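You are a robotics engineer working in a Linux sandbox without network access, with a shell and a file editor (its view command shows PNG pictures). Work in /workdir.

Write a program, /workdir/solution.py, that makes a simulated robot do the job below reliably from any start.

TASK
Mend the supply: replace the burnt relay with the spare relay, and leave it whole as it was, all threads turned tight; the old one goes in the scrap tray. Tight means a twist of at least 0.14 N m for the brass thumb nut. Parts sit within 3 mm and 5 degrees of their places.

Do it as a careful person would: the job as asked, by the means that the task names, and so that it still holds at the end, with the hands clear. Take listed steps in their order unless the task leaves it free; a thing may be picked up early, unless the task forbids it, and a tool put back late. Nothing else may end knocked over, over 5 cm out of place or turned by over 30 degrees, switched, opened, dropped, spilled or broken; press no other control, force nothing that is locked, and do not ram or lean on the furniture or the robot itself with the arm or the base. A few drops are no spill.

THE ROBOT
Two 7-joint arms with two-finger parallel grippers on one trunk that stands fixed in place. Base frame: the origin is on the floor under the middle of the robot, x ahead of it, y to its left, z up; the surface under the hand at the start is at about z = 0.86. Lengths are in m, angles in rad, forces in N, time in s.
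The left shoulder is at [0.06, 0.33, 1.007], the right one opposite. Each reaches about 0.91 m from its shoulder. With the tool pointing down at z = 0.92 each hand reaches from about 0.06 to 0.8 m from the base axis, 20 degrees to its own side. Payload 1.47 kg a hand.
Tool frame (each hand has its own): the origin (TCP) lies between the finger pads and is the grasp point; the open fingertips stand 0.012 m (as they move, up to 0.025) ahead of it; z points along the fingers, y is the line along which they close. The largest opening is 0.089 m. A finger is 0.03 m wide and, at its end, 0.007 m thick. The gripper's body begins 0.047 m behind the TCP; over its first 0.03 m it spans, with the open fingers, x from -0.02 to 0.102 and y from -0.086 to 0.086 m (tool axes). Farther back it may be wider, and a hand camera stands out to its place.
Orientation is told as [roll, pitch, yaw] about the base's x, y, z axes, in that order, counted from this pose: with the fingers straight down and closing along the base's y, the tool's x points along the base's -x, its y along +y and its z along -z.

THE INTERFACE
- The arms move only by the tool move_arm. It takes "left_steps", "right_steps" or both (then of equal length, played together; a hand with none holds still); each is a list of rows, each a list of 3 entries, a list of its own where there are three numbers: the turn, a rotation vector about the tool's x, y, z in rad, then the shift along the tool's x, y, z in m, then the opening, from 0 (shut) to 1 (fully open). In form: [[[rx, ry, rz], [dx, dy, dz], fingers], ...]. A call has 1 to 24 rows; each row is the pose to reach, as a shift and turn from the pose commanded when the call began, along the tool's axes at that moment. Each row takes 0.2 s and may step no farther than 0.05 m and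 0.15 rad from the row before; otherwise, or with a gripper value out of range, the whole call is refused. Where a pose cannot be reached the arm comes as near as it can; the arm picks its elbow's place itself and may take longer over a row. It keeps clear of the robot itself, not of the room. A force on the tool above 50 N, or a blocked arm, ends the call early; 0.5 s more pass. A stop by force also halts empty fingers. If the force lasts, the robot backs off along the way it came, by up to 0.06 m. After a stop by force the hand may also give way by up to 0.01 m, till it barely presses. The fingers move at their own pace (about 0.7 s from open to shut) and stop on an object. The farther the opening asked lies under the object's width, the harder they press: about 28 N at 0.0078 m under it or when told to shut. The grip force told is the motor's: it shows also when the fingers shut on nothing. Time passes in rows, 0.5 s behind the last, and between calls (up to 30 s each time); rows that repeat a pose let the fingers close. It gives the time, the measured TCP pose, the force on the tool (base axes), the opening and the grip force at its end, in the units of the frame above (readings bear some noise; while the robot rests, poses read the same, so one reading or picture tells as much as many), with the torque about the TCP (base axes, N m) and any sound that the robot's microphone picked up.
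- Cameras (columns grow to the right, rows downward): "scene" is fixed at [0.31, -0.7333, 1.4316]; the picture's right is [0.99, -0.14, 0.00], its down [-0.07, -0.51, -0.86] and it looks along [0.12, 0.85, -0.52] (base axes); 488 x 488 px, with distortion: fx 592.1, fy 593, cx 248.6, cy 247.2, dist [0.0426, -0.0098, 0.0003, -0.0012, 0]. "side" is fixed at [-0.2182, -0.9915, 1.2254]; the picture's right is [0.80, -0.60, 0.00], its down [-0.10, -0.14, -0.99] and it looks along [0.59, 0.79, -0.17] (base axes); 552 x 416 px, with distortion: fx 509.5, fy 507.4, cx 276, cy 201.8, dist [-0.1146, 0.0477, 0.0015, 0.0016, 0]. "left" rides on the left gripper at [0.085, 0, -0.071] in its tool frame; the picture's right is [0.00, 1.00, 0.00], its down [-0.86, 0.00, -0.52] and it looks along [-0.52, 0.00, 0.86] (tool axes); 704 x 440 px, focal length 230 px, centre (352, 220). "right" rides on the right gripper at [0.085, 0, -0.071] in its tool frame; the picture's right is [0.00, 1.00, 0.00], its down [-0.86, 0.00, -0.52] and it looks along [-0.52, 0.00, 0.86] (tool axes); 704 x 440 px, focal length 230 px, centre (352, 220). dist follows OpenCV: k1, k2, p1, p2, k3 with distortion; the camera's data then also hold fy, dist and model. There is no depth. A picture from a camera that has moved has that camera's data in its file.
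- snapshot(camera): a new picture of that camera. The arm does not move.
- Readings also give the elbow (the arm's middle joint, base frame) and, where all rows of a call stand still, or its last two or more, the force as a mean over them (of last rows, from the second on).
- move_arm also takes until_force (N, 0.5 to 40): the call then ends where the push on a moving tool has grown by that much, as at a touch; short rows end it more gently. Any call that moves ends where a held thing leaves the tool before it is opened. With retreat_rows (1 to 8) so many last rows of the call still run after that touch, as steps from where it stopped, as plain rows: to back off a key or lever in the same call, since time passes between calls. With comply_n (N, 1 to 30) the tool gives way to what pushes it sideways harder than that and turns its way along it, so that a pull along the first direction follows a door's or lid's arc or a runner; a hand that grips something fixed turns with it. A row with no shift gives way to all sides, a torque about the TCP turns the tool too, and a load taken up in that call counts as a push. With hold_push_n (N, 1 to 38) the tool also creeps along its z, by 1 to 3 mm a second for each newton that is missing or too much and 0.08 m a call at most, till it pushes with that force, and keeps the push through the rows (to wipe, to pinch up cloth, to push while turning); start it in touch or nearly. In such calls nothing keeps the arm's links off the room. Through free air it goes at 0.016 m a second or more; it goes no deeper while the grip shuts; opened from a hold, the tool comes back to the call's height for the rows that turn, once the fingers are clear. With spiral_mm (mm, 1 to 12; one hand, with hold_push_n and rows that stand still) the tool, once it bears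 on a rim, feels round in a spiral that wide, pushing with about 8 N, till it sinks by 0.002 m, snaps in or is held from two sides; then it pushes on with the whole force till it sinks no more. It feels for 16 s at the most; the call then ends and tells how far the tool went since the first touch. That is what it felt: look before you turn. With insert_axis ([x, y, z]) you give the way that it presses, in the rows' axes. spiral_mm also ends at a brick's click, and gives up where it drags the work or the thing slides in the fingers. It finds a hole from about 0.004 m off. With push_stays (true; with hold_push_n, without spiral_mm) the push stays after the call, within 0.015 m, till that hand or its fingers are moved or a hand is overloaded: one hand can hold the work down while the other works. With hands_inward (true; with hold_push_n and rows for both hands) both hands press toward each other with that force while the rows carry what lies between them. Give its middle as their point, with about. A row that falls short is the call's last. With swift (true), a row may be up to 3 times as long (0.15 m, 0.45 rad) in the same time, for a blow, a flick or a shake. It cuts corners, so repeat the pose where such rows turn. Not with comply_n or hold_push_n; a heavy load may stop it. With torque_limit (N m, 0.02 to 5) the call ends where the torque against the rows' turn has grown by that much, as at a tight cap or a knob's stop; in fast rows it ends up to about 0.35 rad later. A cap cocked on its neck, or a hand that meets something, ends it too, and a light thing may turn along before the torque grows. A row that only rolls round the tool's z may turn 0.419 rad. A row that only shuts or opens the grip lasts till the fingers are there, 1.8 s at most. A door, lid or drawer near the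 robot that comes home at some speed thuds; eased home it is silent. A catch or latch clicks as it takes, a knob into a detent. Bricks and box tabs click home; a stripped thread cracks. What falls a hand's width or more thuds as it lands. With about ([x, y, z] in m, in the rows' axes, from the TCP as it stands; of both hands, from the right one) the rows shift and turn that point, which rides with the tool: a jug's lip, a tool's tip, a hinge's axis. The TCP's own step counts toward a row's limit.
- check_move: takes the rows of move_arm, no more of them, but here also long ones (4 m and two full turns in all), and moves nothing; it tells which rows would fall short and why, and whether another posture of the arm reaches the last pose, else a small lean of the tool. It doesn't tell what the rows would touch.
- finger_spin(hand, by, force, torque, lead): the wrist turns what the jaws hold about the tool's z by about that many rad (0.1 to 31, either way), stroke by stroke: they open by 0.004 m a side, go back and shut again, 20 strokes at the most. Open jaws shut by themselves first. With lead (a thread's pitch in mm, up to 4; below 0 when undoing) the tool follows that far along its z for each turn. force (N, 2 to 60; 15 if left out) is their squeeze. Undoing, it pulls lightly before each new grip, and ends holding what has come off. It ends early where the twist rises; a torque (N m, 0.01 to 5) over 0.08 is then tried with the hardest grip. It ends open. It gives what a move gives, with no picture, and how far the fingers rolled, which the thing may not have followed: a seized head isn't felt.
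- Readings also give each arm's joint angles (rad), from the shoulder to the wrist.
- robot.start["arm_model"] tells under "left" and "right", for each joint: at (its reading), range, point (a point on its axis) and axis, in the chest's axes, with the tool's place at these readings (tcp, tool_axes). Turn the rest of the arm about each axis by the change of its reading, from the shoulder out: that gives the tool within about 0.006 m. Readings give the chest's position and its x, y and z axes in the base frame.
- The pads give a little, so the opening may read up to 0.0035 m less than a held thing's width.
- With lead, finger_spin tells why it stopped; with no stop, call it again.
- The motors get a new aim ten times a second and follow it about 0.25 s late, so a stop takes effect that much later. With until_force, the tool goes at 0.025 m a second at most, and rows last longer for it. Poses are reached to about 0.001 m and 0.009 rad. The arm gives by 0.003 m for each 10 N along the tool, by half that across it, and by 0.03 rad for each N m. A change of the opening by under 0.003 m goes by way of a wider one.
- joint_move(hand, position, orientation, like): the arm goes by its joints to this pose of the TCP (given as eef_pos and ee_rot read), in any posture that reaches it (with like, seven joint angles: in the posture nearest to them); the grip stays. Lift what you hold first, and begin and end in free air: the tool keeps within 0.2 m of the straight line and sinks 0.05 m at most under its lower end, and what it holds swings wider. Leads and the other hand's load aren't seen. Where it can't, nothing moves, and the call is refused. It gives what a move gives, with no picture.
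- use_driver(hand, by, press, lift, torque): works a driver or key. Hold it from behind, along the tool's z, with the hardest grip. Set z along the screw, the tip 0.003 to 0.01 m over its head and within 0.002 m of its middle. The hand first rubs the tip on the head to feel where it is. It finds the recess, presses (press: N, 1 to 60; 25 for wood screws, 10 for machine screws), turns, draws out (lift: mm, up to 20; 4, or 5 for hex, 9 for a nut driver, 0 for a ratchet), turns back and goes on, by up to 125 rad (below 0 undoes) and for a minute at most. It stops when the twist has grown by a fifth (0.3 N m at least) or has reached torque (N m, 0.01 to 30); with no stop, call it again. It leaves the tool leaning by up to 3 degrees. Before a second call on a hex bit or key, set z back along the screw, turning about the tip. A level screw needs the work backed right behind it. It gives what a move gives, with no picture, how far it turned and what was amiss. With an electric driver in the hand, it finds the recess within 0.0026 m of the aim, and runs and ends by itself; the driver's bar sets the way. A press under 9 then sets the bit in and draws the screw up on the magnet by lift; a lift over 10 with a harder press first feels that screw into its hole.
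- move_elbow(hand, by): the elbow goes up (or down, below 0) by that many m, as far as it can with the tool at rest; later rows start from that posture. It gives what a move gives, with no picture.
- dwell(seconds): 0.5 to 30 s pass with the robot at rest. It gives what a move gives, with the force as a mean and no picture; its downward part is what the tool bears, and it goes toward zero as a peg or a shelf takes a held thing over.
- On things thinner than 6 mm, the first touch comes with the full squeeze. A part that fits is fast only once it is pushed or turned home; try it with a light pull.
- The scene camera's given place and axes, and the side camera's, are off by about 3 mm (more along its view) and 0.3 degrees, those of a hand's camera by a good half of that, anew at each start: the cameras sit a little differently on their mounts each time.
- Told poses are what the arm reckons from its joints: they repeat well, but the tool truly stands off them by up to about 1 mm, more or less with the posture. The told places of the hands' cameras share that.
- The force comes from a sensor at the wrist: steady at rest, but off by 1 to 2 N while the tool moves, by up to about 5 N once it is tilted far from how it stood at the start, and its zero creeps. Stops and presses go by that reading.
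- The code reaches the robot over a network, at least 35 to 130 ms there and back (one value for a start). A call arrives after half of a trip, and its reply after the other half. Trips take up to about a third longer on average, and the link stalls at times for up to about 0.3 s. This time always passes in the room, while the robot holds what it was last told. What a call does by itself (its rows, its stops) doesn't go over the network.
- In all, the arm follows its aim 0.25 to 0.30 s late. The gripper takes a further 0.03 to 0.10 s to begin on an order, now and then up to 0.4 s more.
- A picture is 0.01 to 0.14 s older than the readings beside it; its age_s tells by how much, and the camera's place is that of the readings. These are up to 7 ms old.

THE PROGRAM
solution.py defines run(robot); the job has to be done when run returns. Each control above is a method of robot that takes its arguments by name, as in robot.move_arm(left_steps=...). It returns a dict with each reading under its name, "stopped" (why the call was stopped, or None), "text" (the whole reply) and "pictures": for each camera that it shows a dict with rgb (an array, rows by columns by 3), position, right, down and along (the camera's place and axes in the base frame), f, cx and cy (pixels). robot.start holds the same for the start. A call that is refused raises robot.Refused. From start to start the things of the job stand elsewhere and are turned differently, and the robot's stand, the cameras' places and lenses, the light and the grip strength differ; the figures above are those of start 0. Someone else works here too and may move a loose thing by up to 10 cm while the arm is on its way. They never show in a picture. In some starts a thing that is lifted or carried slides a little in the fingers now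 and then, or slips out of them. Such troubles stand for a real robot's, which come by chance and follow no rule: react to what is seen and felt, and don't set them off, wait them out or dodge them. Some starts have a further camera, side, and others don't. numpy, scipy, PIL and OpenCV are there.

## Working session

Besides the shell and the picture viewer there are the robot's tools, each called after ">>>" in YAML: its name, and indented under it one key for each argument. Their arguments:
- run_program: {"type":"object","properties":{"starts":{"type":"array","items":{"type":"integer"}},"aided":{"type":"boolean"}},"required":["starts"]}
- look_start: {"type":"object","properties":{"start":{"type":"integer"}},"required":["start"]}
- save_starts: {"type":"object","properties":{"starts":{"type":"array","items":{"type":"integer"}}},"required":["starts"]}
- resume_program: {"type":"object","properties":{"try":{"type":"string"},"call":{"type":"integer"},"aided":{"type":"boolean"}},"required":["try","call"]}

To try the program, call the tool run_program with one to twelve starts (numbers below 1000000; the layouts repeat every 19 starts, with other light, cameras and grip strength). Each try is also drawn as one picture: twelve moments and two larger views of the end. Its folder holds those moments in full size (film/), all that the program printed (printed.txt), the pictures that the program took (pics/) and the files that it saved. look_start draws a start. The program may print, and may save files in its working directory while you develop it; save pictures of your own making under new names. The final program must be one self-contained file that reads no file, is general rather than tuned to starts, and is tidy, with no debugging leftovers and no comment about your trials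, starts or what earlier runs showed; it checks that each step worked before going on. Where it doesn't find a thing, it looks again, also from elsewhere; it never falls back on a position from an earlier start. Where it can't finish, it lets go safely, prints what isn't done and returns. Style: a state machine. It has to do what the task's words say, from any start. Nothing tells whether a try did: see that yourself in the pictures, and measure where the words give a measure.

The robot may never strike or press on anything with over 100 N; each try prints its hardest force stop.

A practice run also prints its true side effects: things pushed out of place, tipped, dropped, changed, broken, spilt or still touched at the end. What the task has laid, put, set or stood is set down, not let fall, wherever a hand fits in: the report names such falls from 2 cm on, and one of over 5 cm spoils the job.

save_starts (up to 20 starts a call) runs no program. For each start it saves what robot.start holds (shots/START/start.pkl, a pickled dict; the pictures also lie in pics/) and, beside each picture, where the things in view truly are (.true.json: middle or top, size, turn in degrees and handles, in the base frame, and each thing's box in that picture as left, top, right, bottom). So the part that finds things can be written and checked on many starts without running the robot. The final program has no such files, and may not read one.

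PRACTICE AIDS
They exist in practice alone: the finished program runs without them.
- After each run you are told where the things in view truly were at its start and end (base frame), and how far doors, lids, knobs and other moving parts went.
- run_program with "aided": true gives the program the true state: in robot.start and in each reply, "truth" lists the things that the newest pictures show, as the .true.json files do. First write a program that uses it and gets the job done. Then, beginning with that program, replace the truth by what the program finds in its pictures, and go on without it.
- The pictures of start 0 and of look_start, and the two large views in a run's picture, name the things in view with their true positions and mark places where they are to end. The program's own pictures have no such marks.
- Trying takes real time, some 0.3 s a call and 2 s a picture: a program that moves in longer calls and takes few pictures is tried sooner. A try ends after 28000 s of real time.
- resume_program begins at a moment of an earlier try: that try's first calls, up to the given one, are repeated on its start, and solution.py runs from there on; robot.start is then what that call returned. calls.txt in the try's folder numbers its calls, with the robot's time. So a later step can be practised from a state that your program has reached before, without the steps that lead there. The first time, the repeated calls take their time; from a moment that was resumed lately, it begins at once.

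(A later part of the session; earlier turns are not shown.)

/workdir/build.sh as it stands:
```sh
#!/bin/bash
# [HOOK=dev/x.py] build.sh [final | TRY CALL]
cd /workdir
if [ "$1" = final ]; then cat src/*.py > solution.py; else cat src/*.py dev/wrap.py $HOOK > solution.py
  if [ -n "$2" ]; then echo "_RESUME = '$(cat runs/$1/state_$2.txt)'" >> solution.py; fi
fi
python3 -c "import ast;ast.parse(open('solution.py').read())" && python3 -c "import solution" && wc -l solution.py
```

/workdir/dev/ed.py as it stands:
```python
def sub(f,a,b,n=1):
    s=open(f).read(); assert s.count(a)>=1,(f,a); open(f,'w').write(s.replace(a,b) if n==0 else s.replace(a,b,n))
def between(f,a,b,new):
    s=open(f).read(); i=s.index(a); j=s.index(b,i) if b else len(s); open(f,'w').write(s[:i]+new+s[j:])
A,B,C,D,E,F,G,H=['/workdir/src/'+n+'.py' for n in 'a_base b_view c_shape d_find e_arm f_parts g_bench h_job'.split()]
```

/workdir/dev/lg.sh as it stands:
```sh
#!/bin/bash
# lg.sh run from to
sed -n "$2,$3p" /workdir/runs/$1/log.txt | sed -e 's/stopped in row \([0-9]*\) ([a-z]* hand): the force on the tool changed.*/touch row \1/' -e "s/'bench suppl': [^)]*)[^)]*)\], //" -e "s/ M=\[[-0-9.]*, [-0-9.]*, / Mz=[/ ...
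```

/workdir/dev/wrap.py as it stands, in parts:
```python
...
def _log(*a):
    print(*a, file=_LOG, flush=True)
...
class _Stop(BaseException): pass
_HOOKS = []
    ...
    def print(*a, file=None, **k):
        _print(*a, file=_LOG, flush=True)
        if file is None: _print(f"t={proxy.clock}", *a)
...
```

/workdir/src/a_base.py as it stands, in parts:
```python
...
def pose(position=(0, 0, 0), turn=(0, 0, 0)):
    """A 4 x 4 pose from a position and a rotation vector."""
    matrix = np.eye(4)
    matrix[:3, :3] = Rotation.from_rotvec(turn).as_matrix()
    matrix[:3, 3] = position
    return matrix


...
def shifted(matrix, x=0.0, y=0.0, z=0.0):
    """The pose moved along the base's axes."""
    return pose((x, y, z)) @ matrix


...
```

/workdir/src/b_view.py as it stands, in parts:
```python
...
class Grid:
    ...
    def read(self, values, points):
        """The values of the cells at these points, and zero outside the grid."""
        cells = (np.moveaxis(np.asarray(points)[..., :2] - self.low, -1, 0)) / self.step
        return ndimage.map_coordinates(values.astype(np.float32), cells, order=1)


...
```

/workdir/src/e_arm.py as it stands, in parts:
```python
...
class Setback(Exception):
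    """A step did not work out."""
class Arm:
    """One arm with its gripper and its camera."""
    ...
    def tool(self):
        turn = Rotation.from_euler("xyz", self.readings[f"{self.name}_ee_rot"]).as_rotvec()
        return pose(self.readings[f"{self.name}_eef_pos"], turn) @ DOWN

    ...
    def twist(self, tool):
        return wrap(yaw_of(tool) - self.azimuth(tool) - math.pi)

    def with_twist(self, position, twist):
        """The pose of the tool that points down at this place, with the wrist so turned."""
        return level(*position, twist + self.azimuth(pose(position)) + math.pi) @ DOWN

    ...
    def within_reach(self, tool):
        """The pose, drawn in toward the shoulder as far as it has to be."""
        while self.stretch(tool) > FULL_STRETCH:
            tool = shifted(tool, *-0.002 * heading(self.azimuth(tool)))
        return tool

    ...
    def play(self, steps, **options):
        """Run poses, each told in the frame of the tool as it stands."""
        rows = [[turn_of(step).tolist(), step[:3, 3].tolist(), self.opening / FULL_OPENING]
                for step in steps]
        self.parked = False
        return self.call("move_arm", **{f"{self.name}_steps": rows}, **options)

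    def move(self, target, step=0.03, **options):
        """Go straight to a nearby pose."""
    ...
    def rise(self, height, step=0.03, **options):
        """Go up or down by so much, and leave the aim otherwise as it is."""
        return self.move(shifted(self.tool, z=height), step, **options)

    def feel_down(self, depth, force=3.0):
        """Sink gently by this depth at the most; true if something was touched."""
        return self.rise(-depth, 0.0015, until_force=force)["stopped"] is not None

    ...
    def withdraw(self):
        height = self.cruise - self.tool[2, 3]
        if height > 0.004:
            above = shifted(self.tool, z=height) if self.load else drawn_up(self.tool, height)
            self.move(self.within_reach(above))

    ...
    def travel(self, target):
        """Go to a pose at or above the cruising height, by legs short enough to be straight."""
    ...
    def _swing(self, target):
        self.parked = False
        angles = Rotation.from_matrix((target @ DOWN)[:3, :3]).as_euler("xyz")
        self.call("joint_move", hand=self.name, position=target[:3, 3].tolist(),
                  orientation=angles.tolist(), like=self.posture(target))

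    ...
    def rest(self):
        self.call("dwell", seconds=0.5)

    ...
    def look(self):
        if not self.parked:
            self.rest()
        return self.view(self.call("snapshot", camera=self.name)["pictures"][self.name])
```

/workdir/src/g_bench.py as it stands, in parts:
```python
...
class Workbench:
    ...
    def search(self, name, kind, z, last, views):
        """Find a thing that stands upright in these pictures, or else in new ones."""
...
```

View /workdir/v/a.png

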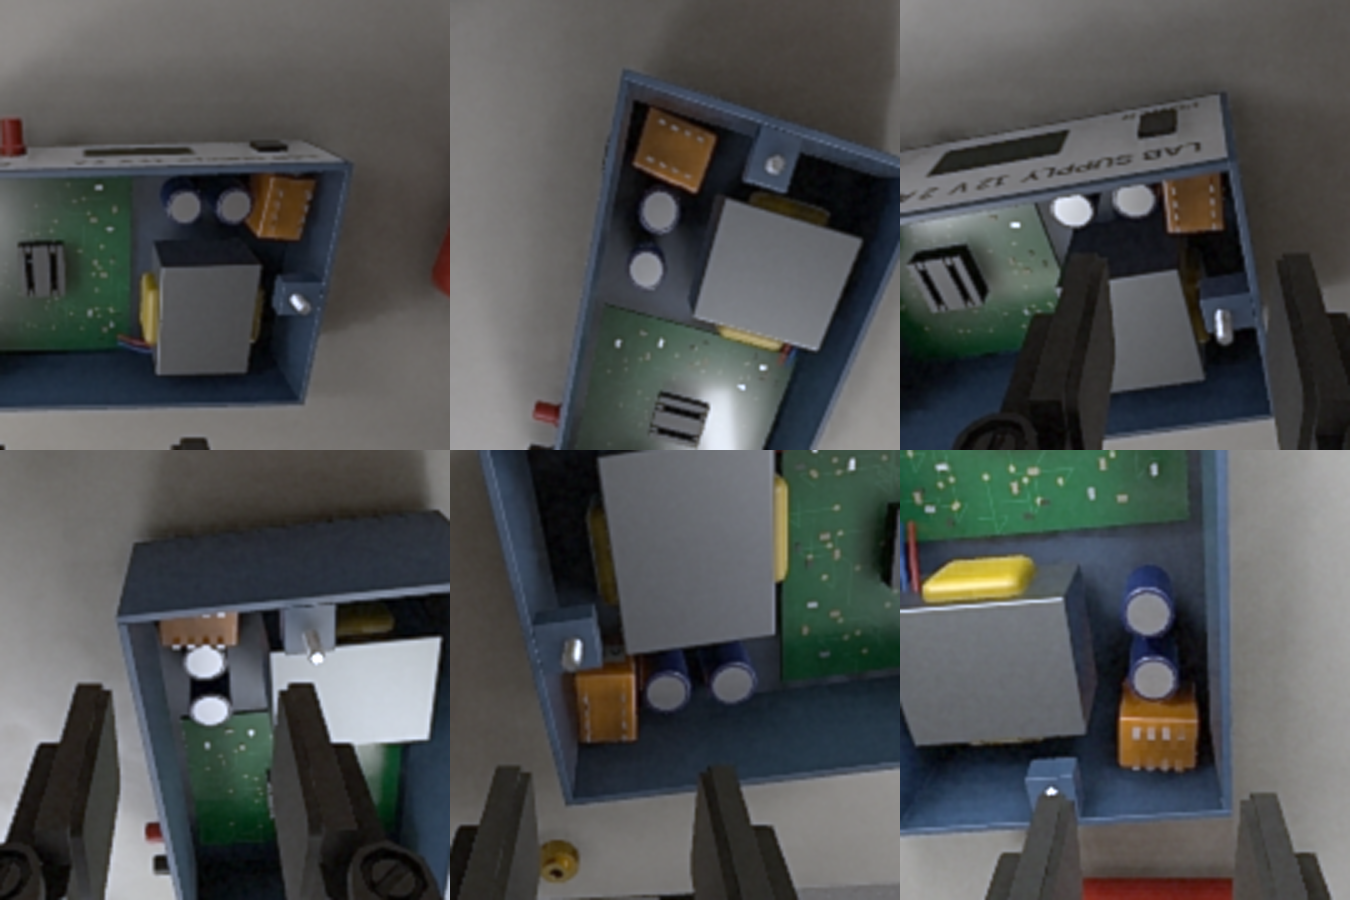

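```bash
cd /workdir; for s in 75 78 79; do echo "## $s"; grep -B6 -A3 "slipped out" runs/037_start$s/log.txt | grep -v "near\|===" | sed -E "s/np.float64//g; s/'//g; s/ r=\[[^]]*\]//; s/ M=\[[^]]*\]//; s/spare relay: [^)]*\)\], //; s/burnt relay.*//" | cut -c1-200; done; grep "===\|locate" runs/037_start78/log.txt | tail -14 | cut -c1-150
```

```text
## 75
  261 t=400.2 move_ r {n: 1, rz: 0.008, d: [0.3, -0.6, 2.4], o: (36.0)} p=[0.3261, -0.03, 0.8876] F=[0.1, -0.2, -0.1] w=0.0365 g=0.1
  262 t=401.0 move_ r {n: 1, rz: -0.001, d: [0.1, 1.1, 0.1], o: (36.0)} p=[0.3261, -0.0285, 0.8878] F=[0.2, -0.2, -0.1] w=0.0365 g=0.0
  263 t=402.3 move_ r {n: 1, rz: 0.0, d: [0.0, 0.0, 0.0], o: 0.0} p=[0.3263, -0.0286, 0.8868] F=[0.0, 0.0, -0.1] w=0.0213 g=28.0
  264 t=404.9 move_ r {until_force: 9.0, n: 10, rz: 0.0, d: [0.0, 0.0, -18.0], o: 0.0} p=[0.3262, -0.0288, 0.9053] F=[0.1, -0.2, -0.3] w=0.0213 g=27.9
  265 t=406.0 move_ r {n: 3, rz: 0.0, d: [0.0, 0.0, -79.7], o: 0.0} p=[0.3258, -0.0292, 0.9858] F=[0.2, -0.3, -0.1] w=0.0163 g=2.3
  267 t=408.3 move_ r {n: 1, rz: 0.0, d: [0.0, 0.0, 0.0], o: 35.0} p=[0.326, -0.028, 0.9853] F=[0.2, -0.1, -0.1] w=0.035 g=0.1
START_NUT: the nut slipped out of the fingers.
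  268 t=408.3 SNAP#28 scene truth {bench suppl: [([0.479, -0.033, 0.898], -80.0, 0)], supply cove: [([0.488, -0.032, 0.935], -80.0, 0)], brass thumb: [([0.305, -0.141, 0.866], -119.0, 180), ([0.341, -
  269 t=409.5 joint r {} p=[0.3501, -0.0292, 1.1003] F=[0.3, 0.1, -0.3] w=0.035 g=0.2
## 78
  127 t=234.6 move_ l {until_force: 4.0, n: 8, rz: 0.0, d: [0.0, 0.0, -15.0], o: 0.0} p=[0.6683, 0.0387, 0.9753] F=[-0.2, -0.2, 0.0] w=0.0213 g=28.2 el=0.196
    free_place nut -> [0.5180 0.0500 0.8600 yaw -76.44 tilt 0.00]
  128 t=236.6 move_ l {n: 1, rz: -0.0, d: [-0.0, 0.0, -9.7], o: 0.0} p=[0.6688, 0.0381, 0.9853] F=[-0.2, -0.1, -0.1] w=0.0213 g=28.3 el=0.198
  129 t=238.1 joint l {} p=[0.5933, 0.0437, 0.9861] F=[0.3, 0.1, 0.3] w=0.0093 g=2.8 el=0.245
  131 t=240.4 move_ l {n: 1, rz: 0.0, d: [0.0, 0.0, 0.0], o: 35.0} p=[0.5934, 0.0441, 0.9854] F=[0.2, 0.0, 0.3] w=0.0348 g=0.0 el=0.2448
PARK_NUT: the nut slipped out of the fingers.
  132 t=240.4 SNAP#13 scene truth {bench suppl: [([0.64, -0.042, 0.898], -104.0, 0)], supply cove: [([0.647, -0.044, 0.935], -104.0, 0)], brass thumb: [([0.497, 0.09, 0.866], 99.0, 180), ([0.503, -0.0
  133 t=241.9 joint l {} p=[0.5933, 0.043, 1.1001] F=[0.2, 0.2, 0.1] w=0.0348 g=0.1 el=0.234
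--
  480 t=788.6 move_ r {n: 1, rz: 0.001, d: [0.6, 0.6, -0.4], o: (36.0)} p=[0.5349, -0.2265, 0.8879] F=[0.0, -0.2, 0.2] w=0.0357 g=0.1
  481 t=789.6 move_ r {n: 1, rz: 0.0, d: [0.0, 0.0, 0.0], o: 0.0} p=[0.5348, -0.2265, 0.8877] F=[-0.1, -0.3, 0.4] w=0.0216 g=28.0
  482 t=792.0 move_ r {until_force: 9.0, n: 9, rz: 0.0, d: [-0.0, -0.0, -18.0], o: 0.0} p=[0.5352, -0.2262, 0.9054] F=[0.1, -0.3, -0.2] w=0.0216 g=28.0
    free_place nut -> [0.5020 -0.1580 0.8600 yaw -47.83 tilt 0.00]
  483 t=793.6 move_ r {n: 3, rz: -0.0, d: [-0.2, -0.0, -79.6], o: 0.0} p=[0.5355, -0.226, 0.9856] F=[0.1, 0.2, 0.2] w=0.0 g=22.8
  485 t=795.9 move_ r {n: 1, rz: 0.0, d: [0.0, 0.0, 0.0], o: 35.0} p=[0.5355, -0.2259, 0.9851] F=[0.0, -0.4, 0.0] w=0.0348 g=0.0
START_NUT: the nut slipped out of the fingers.
  486 t=795.9 SNAP#62 scene truth {bench suppl: [([0.639, -0.042, 0.898], -104.0, 0)], supply cove: [([0.647, -0.044, 0.935], -104.0, 0)], brass thumb: [([0.496, -0.231, 0.866], 76.0, 180), ([0.626, -
  487 t=797.2 joint r {} p=[0.5364, -0.2261, 1.1006] F=[0.2, -0.3, -0.2] w=0.0348 g=0.2
## 79
    free_place nut -> [0.4540 0.1620 0.8600 yaw -68.09 tilt 0.00]
  150 t=278.3 move_ l {n: 1, rz: -0.0, d: [-0.0, 0.0, -9.6], o: 0.0} p=[0.5852, 0.1183, 0.9853] F=[0.0, -0.4, -0.3] w=0.0212 g=27.3 el=0.251
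  151 t=280.4 joint l {} p=[0.4532, 0.1618, 0.9847] F=[0.0, 0.0, 0.4] w=0.0 g=22.0 el=0.327
      > stopped (left hand): the held thing left the tool; the commanded pose is now the measured one
  153 t=282.5 move_ l {n: 1, rz: 0.0, d: [0.0, 0.0, 0.0], o: 35.0} p=[0.4532, 0.1618, 0.9847] F=[0.1, -0.1, 0.2] w=0.0349 g=0.0 el=0.327
PARK_NUT: the nut slipped out of the fingers.
  154 t=282.5 SNAP#16 scene truth {bench suppl: [([0.584, 0.032, 0.898], -85.0, 0)], supply cove: [([0.592, 0.033, 0.935], -85.0, 0)], brass thumb: [([0.438, 0.146, 0.866], 148.0, 180), ([0.469, -0.12
  155 t=283.8 joint l {} p=[0.4536, 0.162, 1.0998] F=[0.2, -0.3, 0.2] w=0.0349 g=0.0 el=0.3279
--
  250 t=422.4 move_ r {until_force: 9.0, n: 9, rz: 0.0, d: [0.1, -0.0, -18.0], o: 0.0} p=[0.6076, -0.1621, 0.9258] F=[0.4, 0.0, -0.1] w=0.0281 g=28.3
  251 t=423.8 move_ r {n: 3, rz: 0.0, d: [0.2, -0.0, -74.8], o: 0.0} p=[0.6072, -0.1621, 1.0003] F=[0.3, 0.4, -0.1] w=0.0281 g=28.4
  252 t=424.9 joint r {} p=[0.5998, -0.0653, 1.0051] F=[0.5, 0.5, 0.0] w=0.0281 g=27.6
  253 t=426.1 joint r {} p=[0.5928, 0.0321, 1.0102] F=[0.6, 0.7, 0.4] w=0.0 g=20.7
      > heard: thud
  255 t=428.3 move_ r {n: 1, rz: 0.0, d: [0.0, 0.0, 0.0], o: 35.0} p=[0.5928, 0.032, 1.01] F=[0.6, 0.3, 0.2] w=0.0349 g=0.1
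PLUG_SPARE: the spare relay slipped out of the fingers.
  256 t=428.3 SNAP#31 scene truth {bench suppl: [([0.583, 0.032, 0.898], -86.0, 0)], supply cove: [([0.55, -0.3, 0.871], -41.0, 0)], brass thumb: [([0.438, 0.146, 0.866], 148.0, 180), ([0.469, -0.124,
  257 t=434.5 joint r {} p=[0.5725, 0.0187, 1.1001] F=[0.5, 0.1, 0.6] w=0.0349 g=0.0
    locate nut -> [0.4952 -0.2316 0.8730 yaw 158.52 tilt 0.00] centre [ 0.4952 -0.2316  0.8655] axis [ 0. -0. -1.]
=== START_NUT nut t=812.9 call 502
=== RECOVER nut t=853.4 call 521
    locate nut -> [0.5333 -0.2389 0.8730 yaw 88.67 tilt 0.00] centre [ 0.5333 -0.2389  0.8655] axis [-0. -0. -1.]
=== TURN_UP nut t=870.0 call 538
=== RECOVER nut t=902.4 call 552
    locate nut -> [0.5410 -0.2363 0.8708 yaw 21.79 tilt 90.00] centre [ 0.534  -0.2391  0.8708] axis [-0.93 -0.37 -0.  ]
=== TURN_UP nut t=921.1 call 569
=== RECOVER nut t=955.0 call 585
    locate nut -> [0.5335 -0.2395 0.8600 yaw -161.84 tilt 0.00] centre [ 0.5335 -0.2395  0.8675] axis [0. 0. 1.]
=== START_NUT nut t=973.9 call 602
=== START_NUT nut t=1015.7 call 623
=== TIGHTEN_NUT nut t=1076.7 call 661
=== INSPECT None t=1181.7 call 718
```

```bash
cd /workdir; grep -B14 -A1 "not seen to be home" runs/037_start73/log.txt | sed -E "s/np.float64//g; s/'//g; s/ r=\[[^]]*\]//; s/ M=\[[^]]*\]//; s/brass.*//" | cut -c1-200; for s in 75 76; do echo "## $s"; grep -B11 -A2 "did not close" runs/037_start$s/log.txt | grep -v "move_ . {'n': 1, 'rz': -*0.00[1-9]" | sed -E "s/np.float64//g; s/'//g; s/ r=\[[^]]*\]//; s/ M=\[[^]]*\]//; s/spare relay: [^)]*\)\], //; s/burnt relay.*//" | cut -c1-200; done
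```

```text
  222 t=361.8 move_ r {n: 1, rz: 0.004, d: [-0.6, -0.1, -0.1], o: 0.0} p=[0.5508, -0.0025, 0.9338] F=[0.0, 0.5, -0.7] w=0.028 g=28.2
  223 t=363.6 move_ r {until_force: 3.0, n: 11, rz: -0.0, d: [-0.2, 0.0, 16.0], o: 0.0} p=[0.5509, -0.0025, 0.929] F=[1.0, 0.5, -0.1] w=0.028 g=27.8
      > stopped in row 6 (right hand): the force on the tool changed by as much as was asked; the commanded pose now lies on the rows line, as far along as the tool got
  224 t=373.3 move_ r {hold_push_n: 28.0, spiral_mm: 4.0, n: 2, rz: 0.0, d: [0.0, 0.0, 0.0], o: 0.0} p=[0.551, -0.0056, 0.9241] F=[0.5, 1.0, 0.4] w=0.028 g=27.8
      > the right tool went since the first touch: [0.0002, -0.0029, -0.0045]
      > heard: snap
      > stopped in row 2 (right hand): it sank and bears again, or is held from two sides; the commanded pose is now the measured one
  225 t=374.3 move_ r {n: 1, rz: 0.0, d: [0.0, 0.0, 0.0], o: 42.0} p=[0.551, -0.0057, 0.9241] F=[0.4, 0.1, 0.0] w=0.042 g=0.1
  226 t=375.5 move_ r {n: 3, rz: -0.0, d: [-2.6, 0.0, -60.9], o: 42.0} p=[0.5495, -0.0059, 0.9848] F=[0.0, -0.4, -0.7] w=0.042 g=0.0
  227 t=376.6 joint r {} p=[0.5331, 0.028, 1.0098] F=[0.4, -0.2, -0.4] w=0.042 g=0.0
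  229 t=377.7 SNAP#24 right truth {bench suppl: [([0.526, 0.025, 0.898], -61.0, 0)], supply cove: [([0.47, -0.252, 0.871], -79.0, 0)], spare relay: [([0.551, -0.004, 0.895], -61.0, 3)], 
    near THE_CASE from [0.5336 0.0283 0.8597 yaw -61.49 tilt 0.10] -> [0.5335 0.0284 0.8598 yaw -61.46 tilt 0.06] s=0.94 n=141 d=0.08
    near THE_SPARE from [0.5507 -0.0033 0.8737 yaw -61.46 tilt 0.00] -> [0.5510 -0.0040 0.8711 yaw -61.13 tilt 0.00] s=0.87 n=56 d=0.21
    height spare relay -2.59
PLUG_SPARE: the spare relay is not seen to be home.
=== RECOVER spare relay t=377.7 call 229
## 75
    near A_NUT from [0.5330 -0.2152 0.8600 yaw -69.84 tilt 0.00] -> [0.5329 -0.2152 0.8600 yaw -69.84 tilt 0.00] s=0.87 n=52 d=0.21
  393 t=607.2 move_ r {until_force: 6.0, n: 10, rz: -0.004, d: [0.0, 0.3, 48.4], o: (36.0)} p=[0.533, -0.215, 0.9362] F=[0.1, -0.2, 0.2] w=0.0361 g=0.1
  395 t=608.2 SNAP#56 right truth {bench suppl: [([0.479, -0.033, 0.898], -80.0, 0)], supply cove: [([0.488, -0.032, 0.935], -80.0, 0)], brass thumb: [([0.444, -0.2, 0.866], 31.0, 0), ([0.341, -0.126,
    near A_NUT from [0.5329 -0.2152 0.8600 yaw -69.84 tilt 0.00] -> NONE
  396 t=610.7 move_ r {until_force: 6.0, n: 9, rz: 0.005, d: [0.4, -0.3, 44.7], o: (36.0)} p=[0.5331, -0.2153, 0.8916] F=[0.0, -0.2, 0.0] w=0.0361 g=0.0
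  400 t=614.2 move_ r {n: 1, rz: 0.0, d: [0.0, 0.0, 0.0], o: 0.0} p=[0.533, -0.2152, 0.8874] F=[0.0, -0.2, -0.1] w=0.0 g=23.0
  401 t=615.4 move_ r {n: 1, rz: 0.0, d: [0.0, 0.0, 0.0], o: (36.0)} p=[0.533, -0.2152, 0.8874] F=[-0.1, -0.3, 0.0] w=0.0361 g=0.0
  402 t=616.8 move_ r {n: 4, rz: -0.0, d: [-0.4, -0.0, -97.6], o: (36.0)} p=[0.5327, -0.2158, 0.9847] F=[-0.1, -0.3, -0.4] w=0.0361 g=0.2
START_NUT: the fingers did not close on the nut.
=== RECOVER nut t=616.8 call 402
  403 t=616.8 SNAP#57 scene truth {bench suppl: [([0.479, -0.033, 0.898], -80.0, 0)], supply cove: [([0.488, -0.032, 0.935], -80.0, 0)], brass thumb: [([0.444, -0.2, 0.866], 31.0, 0), ([0.341, -0.126,
## 76
  338 t=585.6 move_ r {until_force: 6.0, n: 10, rz: 0.002, d: [0.5, -0.2, 47.2], o: (36.0)} p=[0.3564, -0.2229, 0.9381] F=[0.1, -0.8, 0.0] w=0.0357 g=0.1
  340 t=586.7 SNAP#32 right truth {bench suppl: [([0.491, -0.072, 0.898], -112.0, 0)], supply cove: [([0.498, -0.075, 0.935], -112.0, 0)], brass thumb: [([0.53, 0.005, 0.933], 141.0, 0), ([0.357, -0.2
    near A_NUT from [0.3566 -0.2220 0.8600 yaw -25.08 tilt 0.00] -> [0.3569 -0.2219 0.8600 yaw -25.08 tilt 0.00] s=0.91 n=52 d=0.17
  341 t=589.5 move_ r {until_force: 6.0, n: 10, rz: 0.002, d: [-0.3, 1.1, 45.6], o: (36.0)} p=[0.3566, -0.2209, 0.8923] F=[-0.1, -0.8, 0.3] w=0.0357 g=0.1
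  346 t=594.4 move_ r {n: 1, rz: 0.0, d: [0.0, 0.0, 0.0], o: 0.0} p=[0.3571, -0.2219, 0.8878] F=[-0.2, -0.8, 0.0] w=0.0 g=22.5
  347 t=595.6 move_ r {n: 1, rz: 0.0, d: [0.0, 0.0, 0.0], o: (36.0)} p=[0.3571, -0.2219, 0.8878] F=[-0.1, -0.6, -0.2] w=0.0361 g=0.1
  348 t=597.3 move_ r {n: 4, rz: -0.0, d: [0.7, -0.0, -97.2], o: (36.0)} p=[0.3563, -0.2216, 0.9852] F=[0.0, -0.4, -0.1] w=0.0361 g=0.0
START_NUT: the fingers did not close on the nut.
=== RECOVER nut t=597.3 call 348
  349 t=597.3 SNAP#33 scene truth {bench suppl: [([0.491, -0.072, 0.898], -112.0, 0)], supply cove: [([0.498, -0.075, 0.935], -112.0, 0)], brass thumb: [([0.53, 0.005, 0.933], 141.0, 0), ([0.317, -0.1
```

```bash
cd /workdir; cat > dev/t_plug.py <<'E'
import glob,re,sys
pat=sys.argv[1] if len(sys.argv)>1 else 'runs/03[4-9]*'
for f in sorted(glob.glob(pat+'/log.txt')):
    L=open(f).read().replace('np.float64','').split('\n'); st=''; out=[]
    for i,l in enumerate(L):
        if l.startswith('==='): st=l
        if 'PLUG_SPARE' in st and 'spiral_mm' in l:
            g=lambda l:(re.search(r"p=(\[.*?\])",l).group(1),re.search(r"F=(\[.*?\])",l).group(1),float(re.search(r" t=(\S+)",l).group(1)))
            j=i-1
            while ' p=' not in L[j]: j-=1
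            p0,F0,t0=g(L[j]); p1,F1,t1=g(l)
            went=re.search(r"\[.*\]",L[i+1]); k=i
            while k<len(L)-1 and 'SNAP' not in L[k]: k+=1
            tr=re.search(r"'spare relay': \[\(\[.*?, .*?, (.*?)\], .*?, (.*?)\)",L[k])
            h=[x for x in L[k:k+5] if 'height' in x]
            print(f[5:-8],'z0',eval(p0)[2],'z1',eval(p1)[2],'dxy',[round(1000*(a-b),1) for a,b in zip(eval(p1)[:2],eval(p0))],F1,f'{t1-t0:.0f}s','snap' if any('snap' in x for x in L[i:i+4]) else '----',tr and tr.groups(),h and h[0].split()[-1])
E
python3 dev/t_plug.py
```

```text
034_start38 z0 0.9267 z1 0.921 dxy [-0.6, 0.4] [0.0, -0.6, 0.5] 7s snap ('0.894', '1') -0.86
034_start39 z0 0.9262 z1 0.9208 dxy [0.9, -0.1] [0.4, 0.2, 0.8] 9s snap ('0.894', '0') 0.87
034_start40 z0 0.9264 z1 0.9212 dxy [-1.4, -2.0] [1.4, -0.3, -0.5] 10s snap ('0.895', '3') 1.95
034_start41 z0 0.926 z1 0.9212 dxy [-2.0, -2.1] [0.6, 0.7, 1.1] 9s snap ('0.895', '3') -1.91
034_start43 z0 0.9273 z1 0.9205 dxy [-2.0, -2.0] [0.1, 0.6, 0.4] 10s snap ('0.895', '2') -0.40
034_start44 z0 0.9256 z1 0.9206 dxy [-0.9, -2.0] [0.1, 0.4, 0.1] 9s snap ('0.895', '3') 1.24
034_start45 z0 0.9276 z1 0.9205 dxy [-0.5, 0.6] [0.3, -0.1, 0.4] 16s snap ('0.894', '1') -1.32
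034_start46 z0 0.9257 z1 0.9199 dxy [-0.9, -0.1] [2.2, 0.1, -2.0] 6s snap ('0.894', '0') -0.10
034_start47 z0 0.9261 z1 0.9201 dxy [0.4, 0.3] [0.1, -0.2, 0.2] 5s snap ('0.894', '0') 0.33
034_start48 z0 0.9267 z1 0.9208 dxy [0.0, -0.5] [-0.7, -0.2, -0.2] 7s snap ('0.894', '0') -0.75
034_start49 z0 0.9264 z1 0.9208 dxy [-0.2, 0.3] [0.0, 0.5, 0.3] 8s snap ('0.894', '0') -0.63
035_start37 z0 0.9254 z1 0.9199 dxy [-0.2, 0.4] [0.3, -0.2, -0.4] 13s snap ('0.894', '0') 0.04
035_start42 z0 0.926 z1 0.9201 dxy [0.6, 0.5] [-0.5, -0.5, 0.7] 4s snap ('0.894', '0') -0.46
035_start50 z0 0.927 z1 0.9192 dxy [-0.3, -0.7] [-0.3, 0.5, 0.7] 8s snap ('0.894', '0') 0.16
035_start51 z0 0.9255 z1 0.9201 dxy [-1.2, 0.4] [0.0, -0.1, -0.7] 7s snap ('0.894', '0') -0.20
035_start52 z0 0.9274 z1 0.9219 dxy [-0.3, 0.3] [-0.7, -0.6, 0.6] 12s snap ('0.894', '0') -0.06
035_start53 z0 0.9256 z1 0.92 dxy [0.2, 0.7] [0.3, 0.5, 0.1] 9s snap ('0.894', '0') -0.54
035_start54 z0 0.9264 z1 0.9209 dxy [-0.4, -2.2] [0.8, 0.7, -0.3] 10s snap ('0.895', '2') 0.90
035_start55 z0 0.9255 z1 0.9204 dxy [-0.7, -1.9] [1.1, 0.4, 0.3] 10s snap ('0.895', '3') 1.54
035_start56 z0 0.9266 z1 0.9206 dxy [0.9, 0.4] [-0.1, -0.6, 0.2] 4s snap ('0.894', '0') 0.32
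035_start61 z0 0.9252 z1 0.9195 dxy [-0.5, -0.6] [-3.1, -0.3, 1.6] 7s snap ('0.894', '0') -0.83
036_start36 z0 0.9267 z1 0.9202 dxy [-0.9, 0.9] [-0.6, -1.2, 1.1] 16s snap ('0.894', '1') -0.64
036_start57 z0 0.926 z1 0.9205 dxy [0.5, 0.4] [-0.4, 0.1, 0.8] 4s snap ('0.894', '0') 0.44
036_start58 z0 0.9286 z1 0.9211 dxy [0.5, 0.2] [0.1, 0.5, 0.0] 4s snap ('0.894', '0') 0.23
036_start59 z0 0.926 z1 0.9204 dxy [0.5, -1.0] [-2.7, -1.3, 0.3] 13s snap ('0.894', '1') -1.06
036_start60 z0 0.9268 z1 0.9212 dxy [0.5, 0.4] [0.0, -0.4, 0.3] 4s snap ('0.894', '0') -0.43
036_start62 z0 0.9258 z1 0.9207 dxy [-1.1, -2.6] [0.2, 0.5, -0.4] 9s snap ('0.895', '2') -0.05
036_start63 z0 0.9274 z1 0.9203 dxy [-0.5, 0.4] [0.1, 1.1, -0.7] 14s snap ('0.894', '0') -0.32
036_start64 z0 0.9263 z1 0.92 dxy [0.3, 0.1] [-0.2, 0.7, 1.2] 4s snap ('0.894', '0') -0.30
036_start65 z0 0.927 z1 0.9207 dxy [-1.1, 0.6] [-0.2, -0.6, 1.1] 6s snap ('0.894', '1') -0.06
036_start66 z0 0.9272 z1 0.9202 dxy [1.1, 0.7] [-0.7, 1.1, -0.7] 4s snap ('0.894', '0') -0.60
036_start67 z0 0.9279 z1 0.9223 dxy [0.2, -0.7] [0.0, 0.5, -0.3] 4s snap ('0.894', '0') 0.04
036_start68 z0 0.926 z1 0.9207 dxy [0.7, 0.0] [-0.6, -0.1, -0.2] 6s snap ('0.894', '0') -0.34
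037_start69 z0 0.926 z1 0.9199 dxy [-0.3, 0.3] [-2.7, 1.5, 2.3] 7s snap ('0.894', '0') -0.07
037_start70 z0 0.9263 z1 0.9209 dxy [-0.8, 0.3] [-1.0, -0.5, 0.4] 8s snap ('0.894', '0') -0.33
037_start71 z0 0.9255 z1 0.9199 dxy [-0.2, 0.4] [0.0, -0.9, 1.2] 4s snap ('0.894', '0') -0.84
037_start72 z0 0.9259 z1 0.9202 dxy [0.1, -0.2] [-0.1, 0.3, 0.3] 11s snap ('0.894', '0') -1.07
037_start73 z0 0.929 z1 0.9241 dxy [0.1, -3.1] [0.5, 1.0, 0.4] 10s snap ('0.895', '3') -2.59
037_start74 z0 0.9282 z1 0.9207 dxy [0.5, -0.7] [-0.9, -0.6, 1.1] 4s snap ('0.894', '0') -0.24
037_start75 z0 0.9261 z1 0.9199 dxy [0.7, 0.2] [-0.4, -1.0, 0.4] 4s snap ('0.894', '1') -0.65
037_start76 z0 0.9257 z1 0.9196 dxy [0.5, 0.5] [0.3, -0.5, 1.2] 4s snap ('0.894', '0') -1.14
037_start77 z0 0.9283 z1 0.921 dxy [-0.2, 0.8] [0.4, 0.3, 1.8] 8s snap ('0.894', '0') -1.11
037_start78 z0 0.9277 z1 0.9202 dxy [0.6, 0.2] [-0.2, -0.5, 0.0] 4s snap ('0.894', '0') 0.00
037_start80 z0 0.926 z1 0.9204 dxy [1.3, 0.2] [-0.4, 0.3, 0.7] 4s snap ('0.894', '0') 0.51
```

```bash
cd /workdir; python3 - <<'E'
exec(open('dev/ed.py').read())
between(E,'    def travel(self, target):','    def _swing','''    def travel(self, target):
        """Go to a pose at or above the cruising height, by legs short enough to be straight.

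        A load is carried slowly, so that it is not thrown far if it slips.
        """
        self.withdraw()
        start, step = self.tool, 0.012 if self.load else 0.03
        first, last = (np.clip(self.twist(tool), -3.0, 3.0) for tool in (start, target))
        distance = np.linalg.norm(target[:3, 3] - start[:3, 3])
        if distance < 0.04 and abs(last - first) < 0.3:
            self.move(target, step)
        else:
            legs = math.ceil(max(distance / 0.15, abs(last - first) / 2 if self.load else 1))
            for share in np.arange(1, legs + 1) / legs:
                position = start[:3, 3] + share * (target[:3, 3] - start[:3, 3])
                via = self.within_reach(self.with_twist(position, first + share * (last - first)))
                via = target if share == 1 else via
                if self.load:
                    self.move(via, step)
                self._swing(via)
        if np.linalg.norm(self.tool[:3, 3] - target[:3, 3]) > 0.01:
            raise Setback(f"the {self.name} hand did not get where it was sent")

''')
E
cat > dev/x_plug.py <<'E'
def _h(proxy):
    def fr(self, force, mm):
        for k in range(6):
            r = self.rise(-0.008, 0.001, until_force=5.0); self.rest(); _log('   rest F', self.readings[self.name+'_ft_force'], self.tool[2,3])
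            if 'snap' in r['text']: break
        self.look(); raise _Stop
    Arm.feel_round = fr
_HOOKS.append(_h)
E
grep "=== PLUG" runs/035_start55/log.txt runs/037_start73/log.txt runs/034_start41/log.txt; HOOK=dev/x_plug.py ./build.sh 037_start73 $(grep "=== PLUG" runs/037_start73/log.txt | head -1 | awk '{print $NF}')
```

```text
runs/035_start55/log.txt:=== PLUG_SPARE spare relay t=321.6 call 192
runs/037_start73/log.txt:=== PLUG_SPARE spare relay t=324.2 call 191
runs/034_start41/log.txt:=== PLUG_SPARE spare relay t=330.3 call 197
2210 solution.py
```

>>> resume_program:
  try: "037_start73"
  call: 191
  aided: true

```text
start 73: the program ran to its end; ended at 387 s after 49 calls; force stops 0; side effects: ps relay is still touched; picture: runs/038_start73/film.png
truly, at the start (base frame, m): bench supply case middle [0.528, 0.025, 0.898], turned -60.0 degrees; supply cover middle [0.535, 0.029, 0.935], turned -60.0 degrees; spare relay middle [0.619, -0.222, 0.881], turned -117.0 degrees; brass thumb nut middle [0.492, 0.103, 0.933], turned -60.0 degrees; brass thumb nut middle [0.577, -0.046, 0.933], turned -60.0 degrees; burnt relay middle [0.552, -0.003, 0.894], turned -60.0 degrees; scrap top [0.499, 0.33, 0.864], turned -90.0 degrees; scrap tray middle [0.499, 0.33, 0.875], turned -90.0 degrees
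truly, at the end (base frame, m): bench supply case middle [0.526, 0.025, 0.898], turned -61.0 degrees; supply cover middle [0.47, -0.252, 0.871], turned -79.0 degrees; spare relay middle [0.551, -0.003, 0.899], turned -62.0 degrees; brass thumb nut middle [0.421, 0.194, 0.866], turned 113.0 degrees; brass thumb nut middle [0.421, -0.077, 0.866], turned -148.0 degrees; burnt relay middle [0.497, 0.33, 0.885], turned -45.0 degrees; scrap top [0.499, 0.33, 0.864], turned -90.0 degrees; supply leaflet middle [0.805, 0.158, 0.993], turned -73.0 degrees; scrap tray middle [0.499, 0.33, 0.875], turned -90.0 degrees
```

```bash
cd /workdir; dev/lg.sh 038_start73 14 80 230 | sed -E 's/brass thumb.*//'
```

```text
  204 t=340.3 SNAP#2 right truth {spare relay: [([0.619, -0.222, 0.881], -117.0, 0)], 
    near THE_SPARE from [0.6189 -0.2223 0.8600 yaw 62.62 tilt 0.00] -> [0.6188 -0.2222 0.8600 yaw 62.51 tilt 0.00] s=0.99 n=56 d=0.20
  205 t=343.1 move_ r {until_force: 6.0, n: 10, rz: 0.003, d: [0.4, -0.2, 45.6], o: np.float64(42.0)} p=[0.6186, -0.2223, 0.9118] r=[-0.002, 0.002, 1.094] F=[0.1, 0.1, -0.7] Mz=[0.01] w=0.0424 g=0.0
  206 t=344.0 move_ r {n: 1, rz: 0.003, d: [-0.2, -0.1, 0.8], o: np.float64(42.0)} p=[0.6188, -0.2223, 0.9108] r=[0.005, 0.002, 1.085] F=[0.6, -0.4, -0.3] Mz=[0.02] w=0.0424 g=0.0
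  207 t=344.8 move_ r {n: 1, rz: -0.006, d: [-0.1, 0.1, 1.8], o: np.float64(42.0)} p=[0.6185, -0.2222, 0.9097] r=[0.004, 0.002, 1.091] F=[-0.1, 0.0, -0.5] Mz=[0.01] w=0.0424 g=0.1
  208 t=345.6 move_ r {n: 1, rz: -0.0, d: [-0.2, -0.2, 2.7], o: np.float64(42.0)} p=[0.6193, -0.2222, 0.9062] r=[-0.005, 0.002, 1.1] F=[0.4, -0.3, -0.3] Mz=[0.01] w=0.0424 g=0.1
  209 t=346.4 move_ r {n: 1, rz: 0.009, d: [0.2, 0.5, -0.8], o: np.float64(42.0)} p=[0.6184, -0.2226, 0.9074] r=[-0.004, -0.009, 1.089] F=[0.2, 0.0, 0.0] Mz=[0.01] w=0.0424 g=0.0
  210 t=347.4 move_ r {n: 1, rz: 0.0, d: [0.0, 0.0, 0.0], o: 0.0} p=[0.6184, -0.2217, 0.9076] r=[0.005, -0.005, 1.089] F=[-0.2, -0.1, -0.2] Mz=[0.01] w=0.028 g=27.5
  211 t=349.8 move_ r {until_force: 9.0, n: 9, rz: -0.0, d: [-0.1, 0.1, -18.0], o: 0.0} p=[0.6185, -0.2218, 0.9259] r=[0.004, -0.007, 1.089] F=[-0.1, 0.2, -0.9] Mz=[0.02] w=0.028 g=27.9
  212 t=351.0 move_ r {n: 3, rz: 0.0, d: [-0.5, 0.3, -74.7], o: 0.0} p=[0.6182, -0.221, 0.9992] r=[0.007, -0.005, 1.089] F=[-0.1, -0.3, -0.9] Mz=[0.01] w=0.028 g=28.0
  213 t=353.8 move_ r {n: 11, rz: -0.503, d: [-91.0, 95.1, -4.3], o: 0.0} p=[0.5764, -0.0966, 1.0052] r=[-0.003, 0.0, 1.586] F=[0.1, -0.2, -0.9] Mz=[0.01] w=0.028 g=28.1
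  214 t=354.7 joint r {} p=[0.5764, -0.0966, 1.0049] r=[-0.003, 0.0, 1.586] F=[0.2, -0.1, -0.7] Mz=[0.02] w=0.028 g=27.9
  215 t=357.7 move_ r {n: 12, rz: -0.498, d: [-125.6, 40.5, -5.2], o: 0.0} p=[0.5332, 0.0279, 1.0099] r=[0.002, -0.002, 2.089] F=[0.5, -0.5, -0.3] Mz=[0.0] w=0.028 g=28.0
  216 t=358.7 joint r {} p=[0.5346, 0.0278, 1.0104] r=[0.002, -0.002, 2.089] F=[0.1, -0.1, -0.7] Mz=[0.01] w=0.028 g=27.8
  218 t=359.8 SNAP#3 right truth {spare relay: [([0.535, 0.027, 0.984], -61.0, 0)], 
    near THE_CASE from [0.5340 0.0284 0.8597 yaw -60.47 tilt 0.14] -> [0.5338 0.0283 0.8597 yaw -61.49 tilt 0.12] s=0.98 n=132 d=0.08
  219 t=361.1 move_ r {n: 2, rz: 0.023, d: [35.1, 1.1, 15.4], o: 0.0} p=[0.5501, -0.0029, 0.9949] r=[0.004, -0.003, 2.059] F=[0.0, -0.4, -0.9] Mz=[0.01] w=0.028 g=27.9
  220 t=363.9 move_ r {until_force: 6.0, n: 11, rz: -0.007, d: [0.6, -0.9, 54.6], o: 0.0} p=[0.5512, -0.0029, 0.9401] r=[0.004, -0.002, 2.068] F=[0.4, -0.1, -0.6] Mz=[0.01] w=0.028 g=27.9
  221 t=364.7 move_ r {n: 1, rz: 0.002, d: [-0.1, 0.3, 0.8], o: 0.0} p=[0.551, -0.0029, 0.9392] r=[0.004, -0.002, 2.068] F=[0.2, 0.4, -0.8] Mz=[0.01] w=0.028 g=27.7
  222 t=365.5 move_ r {n: 1, rz: 0.002, d: [0.0, 0.1, 1.9], o: 0.0} p=[0.5512, -0.0026, 0.9375] r=[0.01, -0.009, 2.068] F=[0.1, 0.3, -1.0] Mz=[0.01] w=0.028 g=27.8
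  223 t=366.3 move_ r {n: 1, rz: 0.002, d: [0.2, 0.4, 2.2], o: 0.0} p=[0.5508, -0.0036, 0.936] r=[-0.004, -0.009, 2.059] F=[-0.1, -0.5, -0.8] Mz=[0.01] w=0.028 g=28.4
  224 t=367.1 move_ r {n: 1, rz: -0.007, d: [-0.5, -0.4, 0.7], o: 0.0} p=[0.5505, -0.0026, 0.9338] r=[0.012, -0.007, 2.072] F=[0.0, 0.0, -1.0] Mz=[0.0] w=0.028 g=28.7
  225 t=367.9 move_ r {n: 1, rz: 0.006, d: [0.5, -0.2, -1.5], o: 0.0} p=[0.5512, -0.0024, 0.9364] r=[0.005, 0.0, 2.063] F=[0.2, -0.3, -0.8] Mz=[0.0] w=0.028 g=27.4
  226 t=369.9 move_ r {until_force: 3.0, n: 11, rz: -0.0, d: [0.0, -0.1, 16.0], o: 0.0} p=[0.5507, -0.0021, 0.9298] r=[0.005, -0.002, 2.063] F=[0.2, 0.2, 0.1] Mz=[0.01] w=0.028 g=28.0
      > touch row 7
  227 t=371.7 move_ r {until_force: 5.0, n: 9, rz: -0.0, d: [0.0, -0.0, 8.0], o: 0.0} p=[0.5505, -0.0023, 0.9294] r=[0.0, -0.003, 2.065] F=[0.6, 1.0, 0.0] Mz=[0.01] w=0.028 g=28.0
      > touch row 7
   rest F [0.9, 2.2, -0.8] 0.9294
  229 t=374.3 move_ r {until_force: 5.0, n: 8, rz: -0.0, d: [0.0, 0.0, 8.0], o: 0.0} p=[0.5506, -0.0025, 0.9294] r=[0.0, -0.007, 2.065] F=[0.0, 0.8, 0.6] Mz=[0.01] w=0.028 g=27.5
      > touch row 5
   rest F [1.1, 2.6, -0.3] 0.9294
  231 t=377.0 move_ r {until_force: 5.0, n: 9, rz: -0.0, d: [0.0, -0.0, 8.0], o: 0.0} p=[0.5505, -0.0023, 0.9293] r=[0.001, -0.004, 2.065] F=[0.2, 0.9, 0.2] Mz=[0.01] w=0.028 g=28.4
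      > touch row 5
   rest F [1.4, 2.2, -0.9] 0.9293
  233 t=379.7 move_ r {until_force: 5.0, n: 9, rz: -0.0, d: [0.0, 0.0, 8.0], o: 0.0} p=[0.5506, -0.0024, 0.9293] r=[0.002, -0.005, 2.065] F=[-0.2, 1.1, 0.1] Mz=[0.01] w=0.028 g=28.2
      > touch row 5
   rest F [-0.1, 0.4, 0.0] 0.9293
  235 t=382.3 move_ r {until_force: 5.0, n: 8, rz: 0.0, d: [0.0, -0.0, 8.0], o: 0.0} p=[0.5506, -0.0019, 0.9294] r=[0.003, 0.0, 2.066] F=[0.5, 0.6, 0.3] Mz=[0.01] w=0.028 g=27.4
      > touch row 5
   rest F [1.0, 2.1, -0.4] 0.9294
  237 t=385.1 move_ r {until_force: 5.0, n: 9, rz: -0.0, d: [0.0, 0.0, 8.0], o: 0.0} p=[0.5506, -0.0019, 0.9294] r=[0.003, 0.0, 2.065] F=[0.2, 0.6, 0.2] Mz=[0.01] w=0.028 g=27.9
      > touch row 6
   rest F [1.5, 1.9, -0.5] 0.9294
  240 t=387.3 SNAP#4 right truth {spare relay: [([0.551, -0.003, 0.899], -62.0, 0)], 
END 387.3 {bench supply case: [([0.526, 0.025, 0.898], -61.0, 0)], supply cover: [([0.47, -0.252, 0.871], -79.0, 0)], spare relay: [([0.551, -0.003, 0.899], -62.0, 0)], 
```

```bash
cd /workdir; cat > dev/x_plug.py <<'E'
def _h(proxy):
    def fr(self, force, mm):
        home = self.tool
        # misaligned pushes first
        for off in ((0, 0.003, 0), (0.003, 0, 0)):
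            self.move(shifted(home @ pose(off), z=0.006), 0.003); self.feel_down(0.012)
            r = self.play([np.eye(4)] * 10, hold_push_n=20.0); self.look()
            self.move(shifted(self.tool, z=0.008), 0.003)
        self.move(shifted(home, z=0.006), 0.003); self.feel_down(0.012)
        for f in (8.0, 12.0, 16.0, 20.0, 28.0):
            r = self.play([np.eye(4)] * 10, hold_push_n=f); self.look()
            if 'snap' in r['text']: break
        raise _Stop
    Arm.feel_round = fr
_HOOKS.append(_h)
E
HOOK=dev/x_plug.py ./build.sh 037_start73 191
```

```text
2217 solution.py
```

>>> resume_program:
  try: "037_start73"
  call: 191
  aided: true

```text
start 73: the program ran to its end; ended at 689 s after 187 calls; force stops 0; side effects: ps relay is still touched; picture: runs/039_start73/film.png
truly, at the start (base frame, m): bench supply case middle [0.528, 0.025, 0.898], turned -60.0 degrees; supply cover middle [0.535, 0.029, 0.935], turned -60.0 degrees; spare relay middle [0.619, -0.222, 0.881], turned -117.0 degrees; brass thumb nut middle [0.492, 0.103, 0.933], turned -60.0 degrees; brass thumb nut middle [0.577, -0.046, 0.933], turned -60.0 degrees; burnt relay middle [0.552, -0.003, 0.894], turned -60.0 degrees; scrap top [0.499, 0.33, 0.864], turned -90.0 degrees; scrap tray middle [0.499, 0.33, 0.875], turned -90.0 degrees
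truly, at the end (base frame, m): bench supply case middle [0.524, 0.024, 0.898], turned -62.0 degrees; supply cover middle [0.47, -0.252, 0.871], turned -79.0 degrees; spare relay middle [0.548, -0.003, 0.894], turned -62.0 degrees; brass thumb nut middle [0.421, 0.194, 0.866], turned 113.0 degrees; brass thumb nut middle [0.421, -0.077, 0.866], turned -148.0 degrees; burnt relay middle [0.497, 0.33, 0.885], turned -45.0 degrees; scrap top [0.499, 0.33, 0.864], turned -90.0 degrees; supply leaflet middle [0.805, 0.158, 0.993], turned -73.0 degrees; scrap tray middle [0.499, 0.33, 0.875], turned -90.0 degrees
t=356.0 PLUG_SPARE: the spare relay slipped out of the fingers.
```

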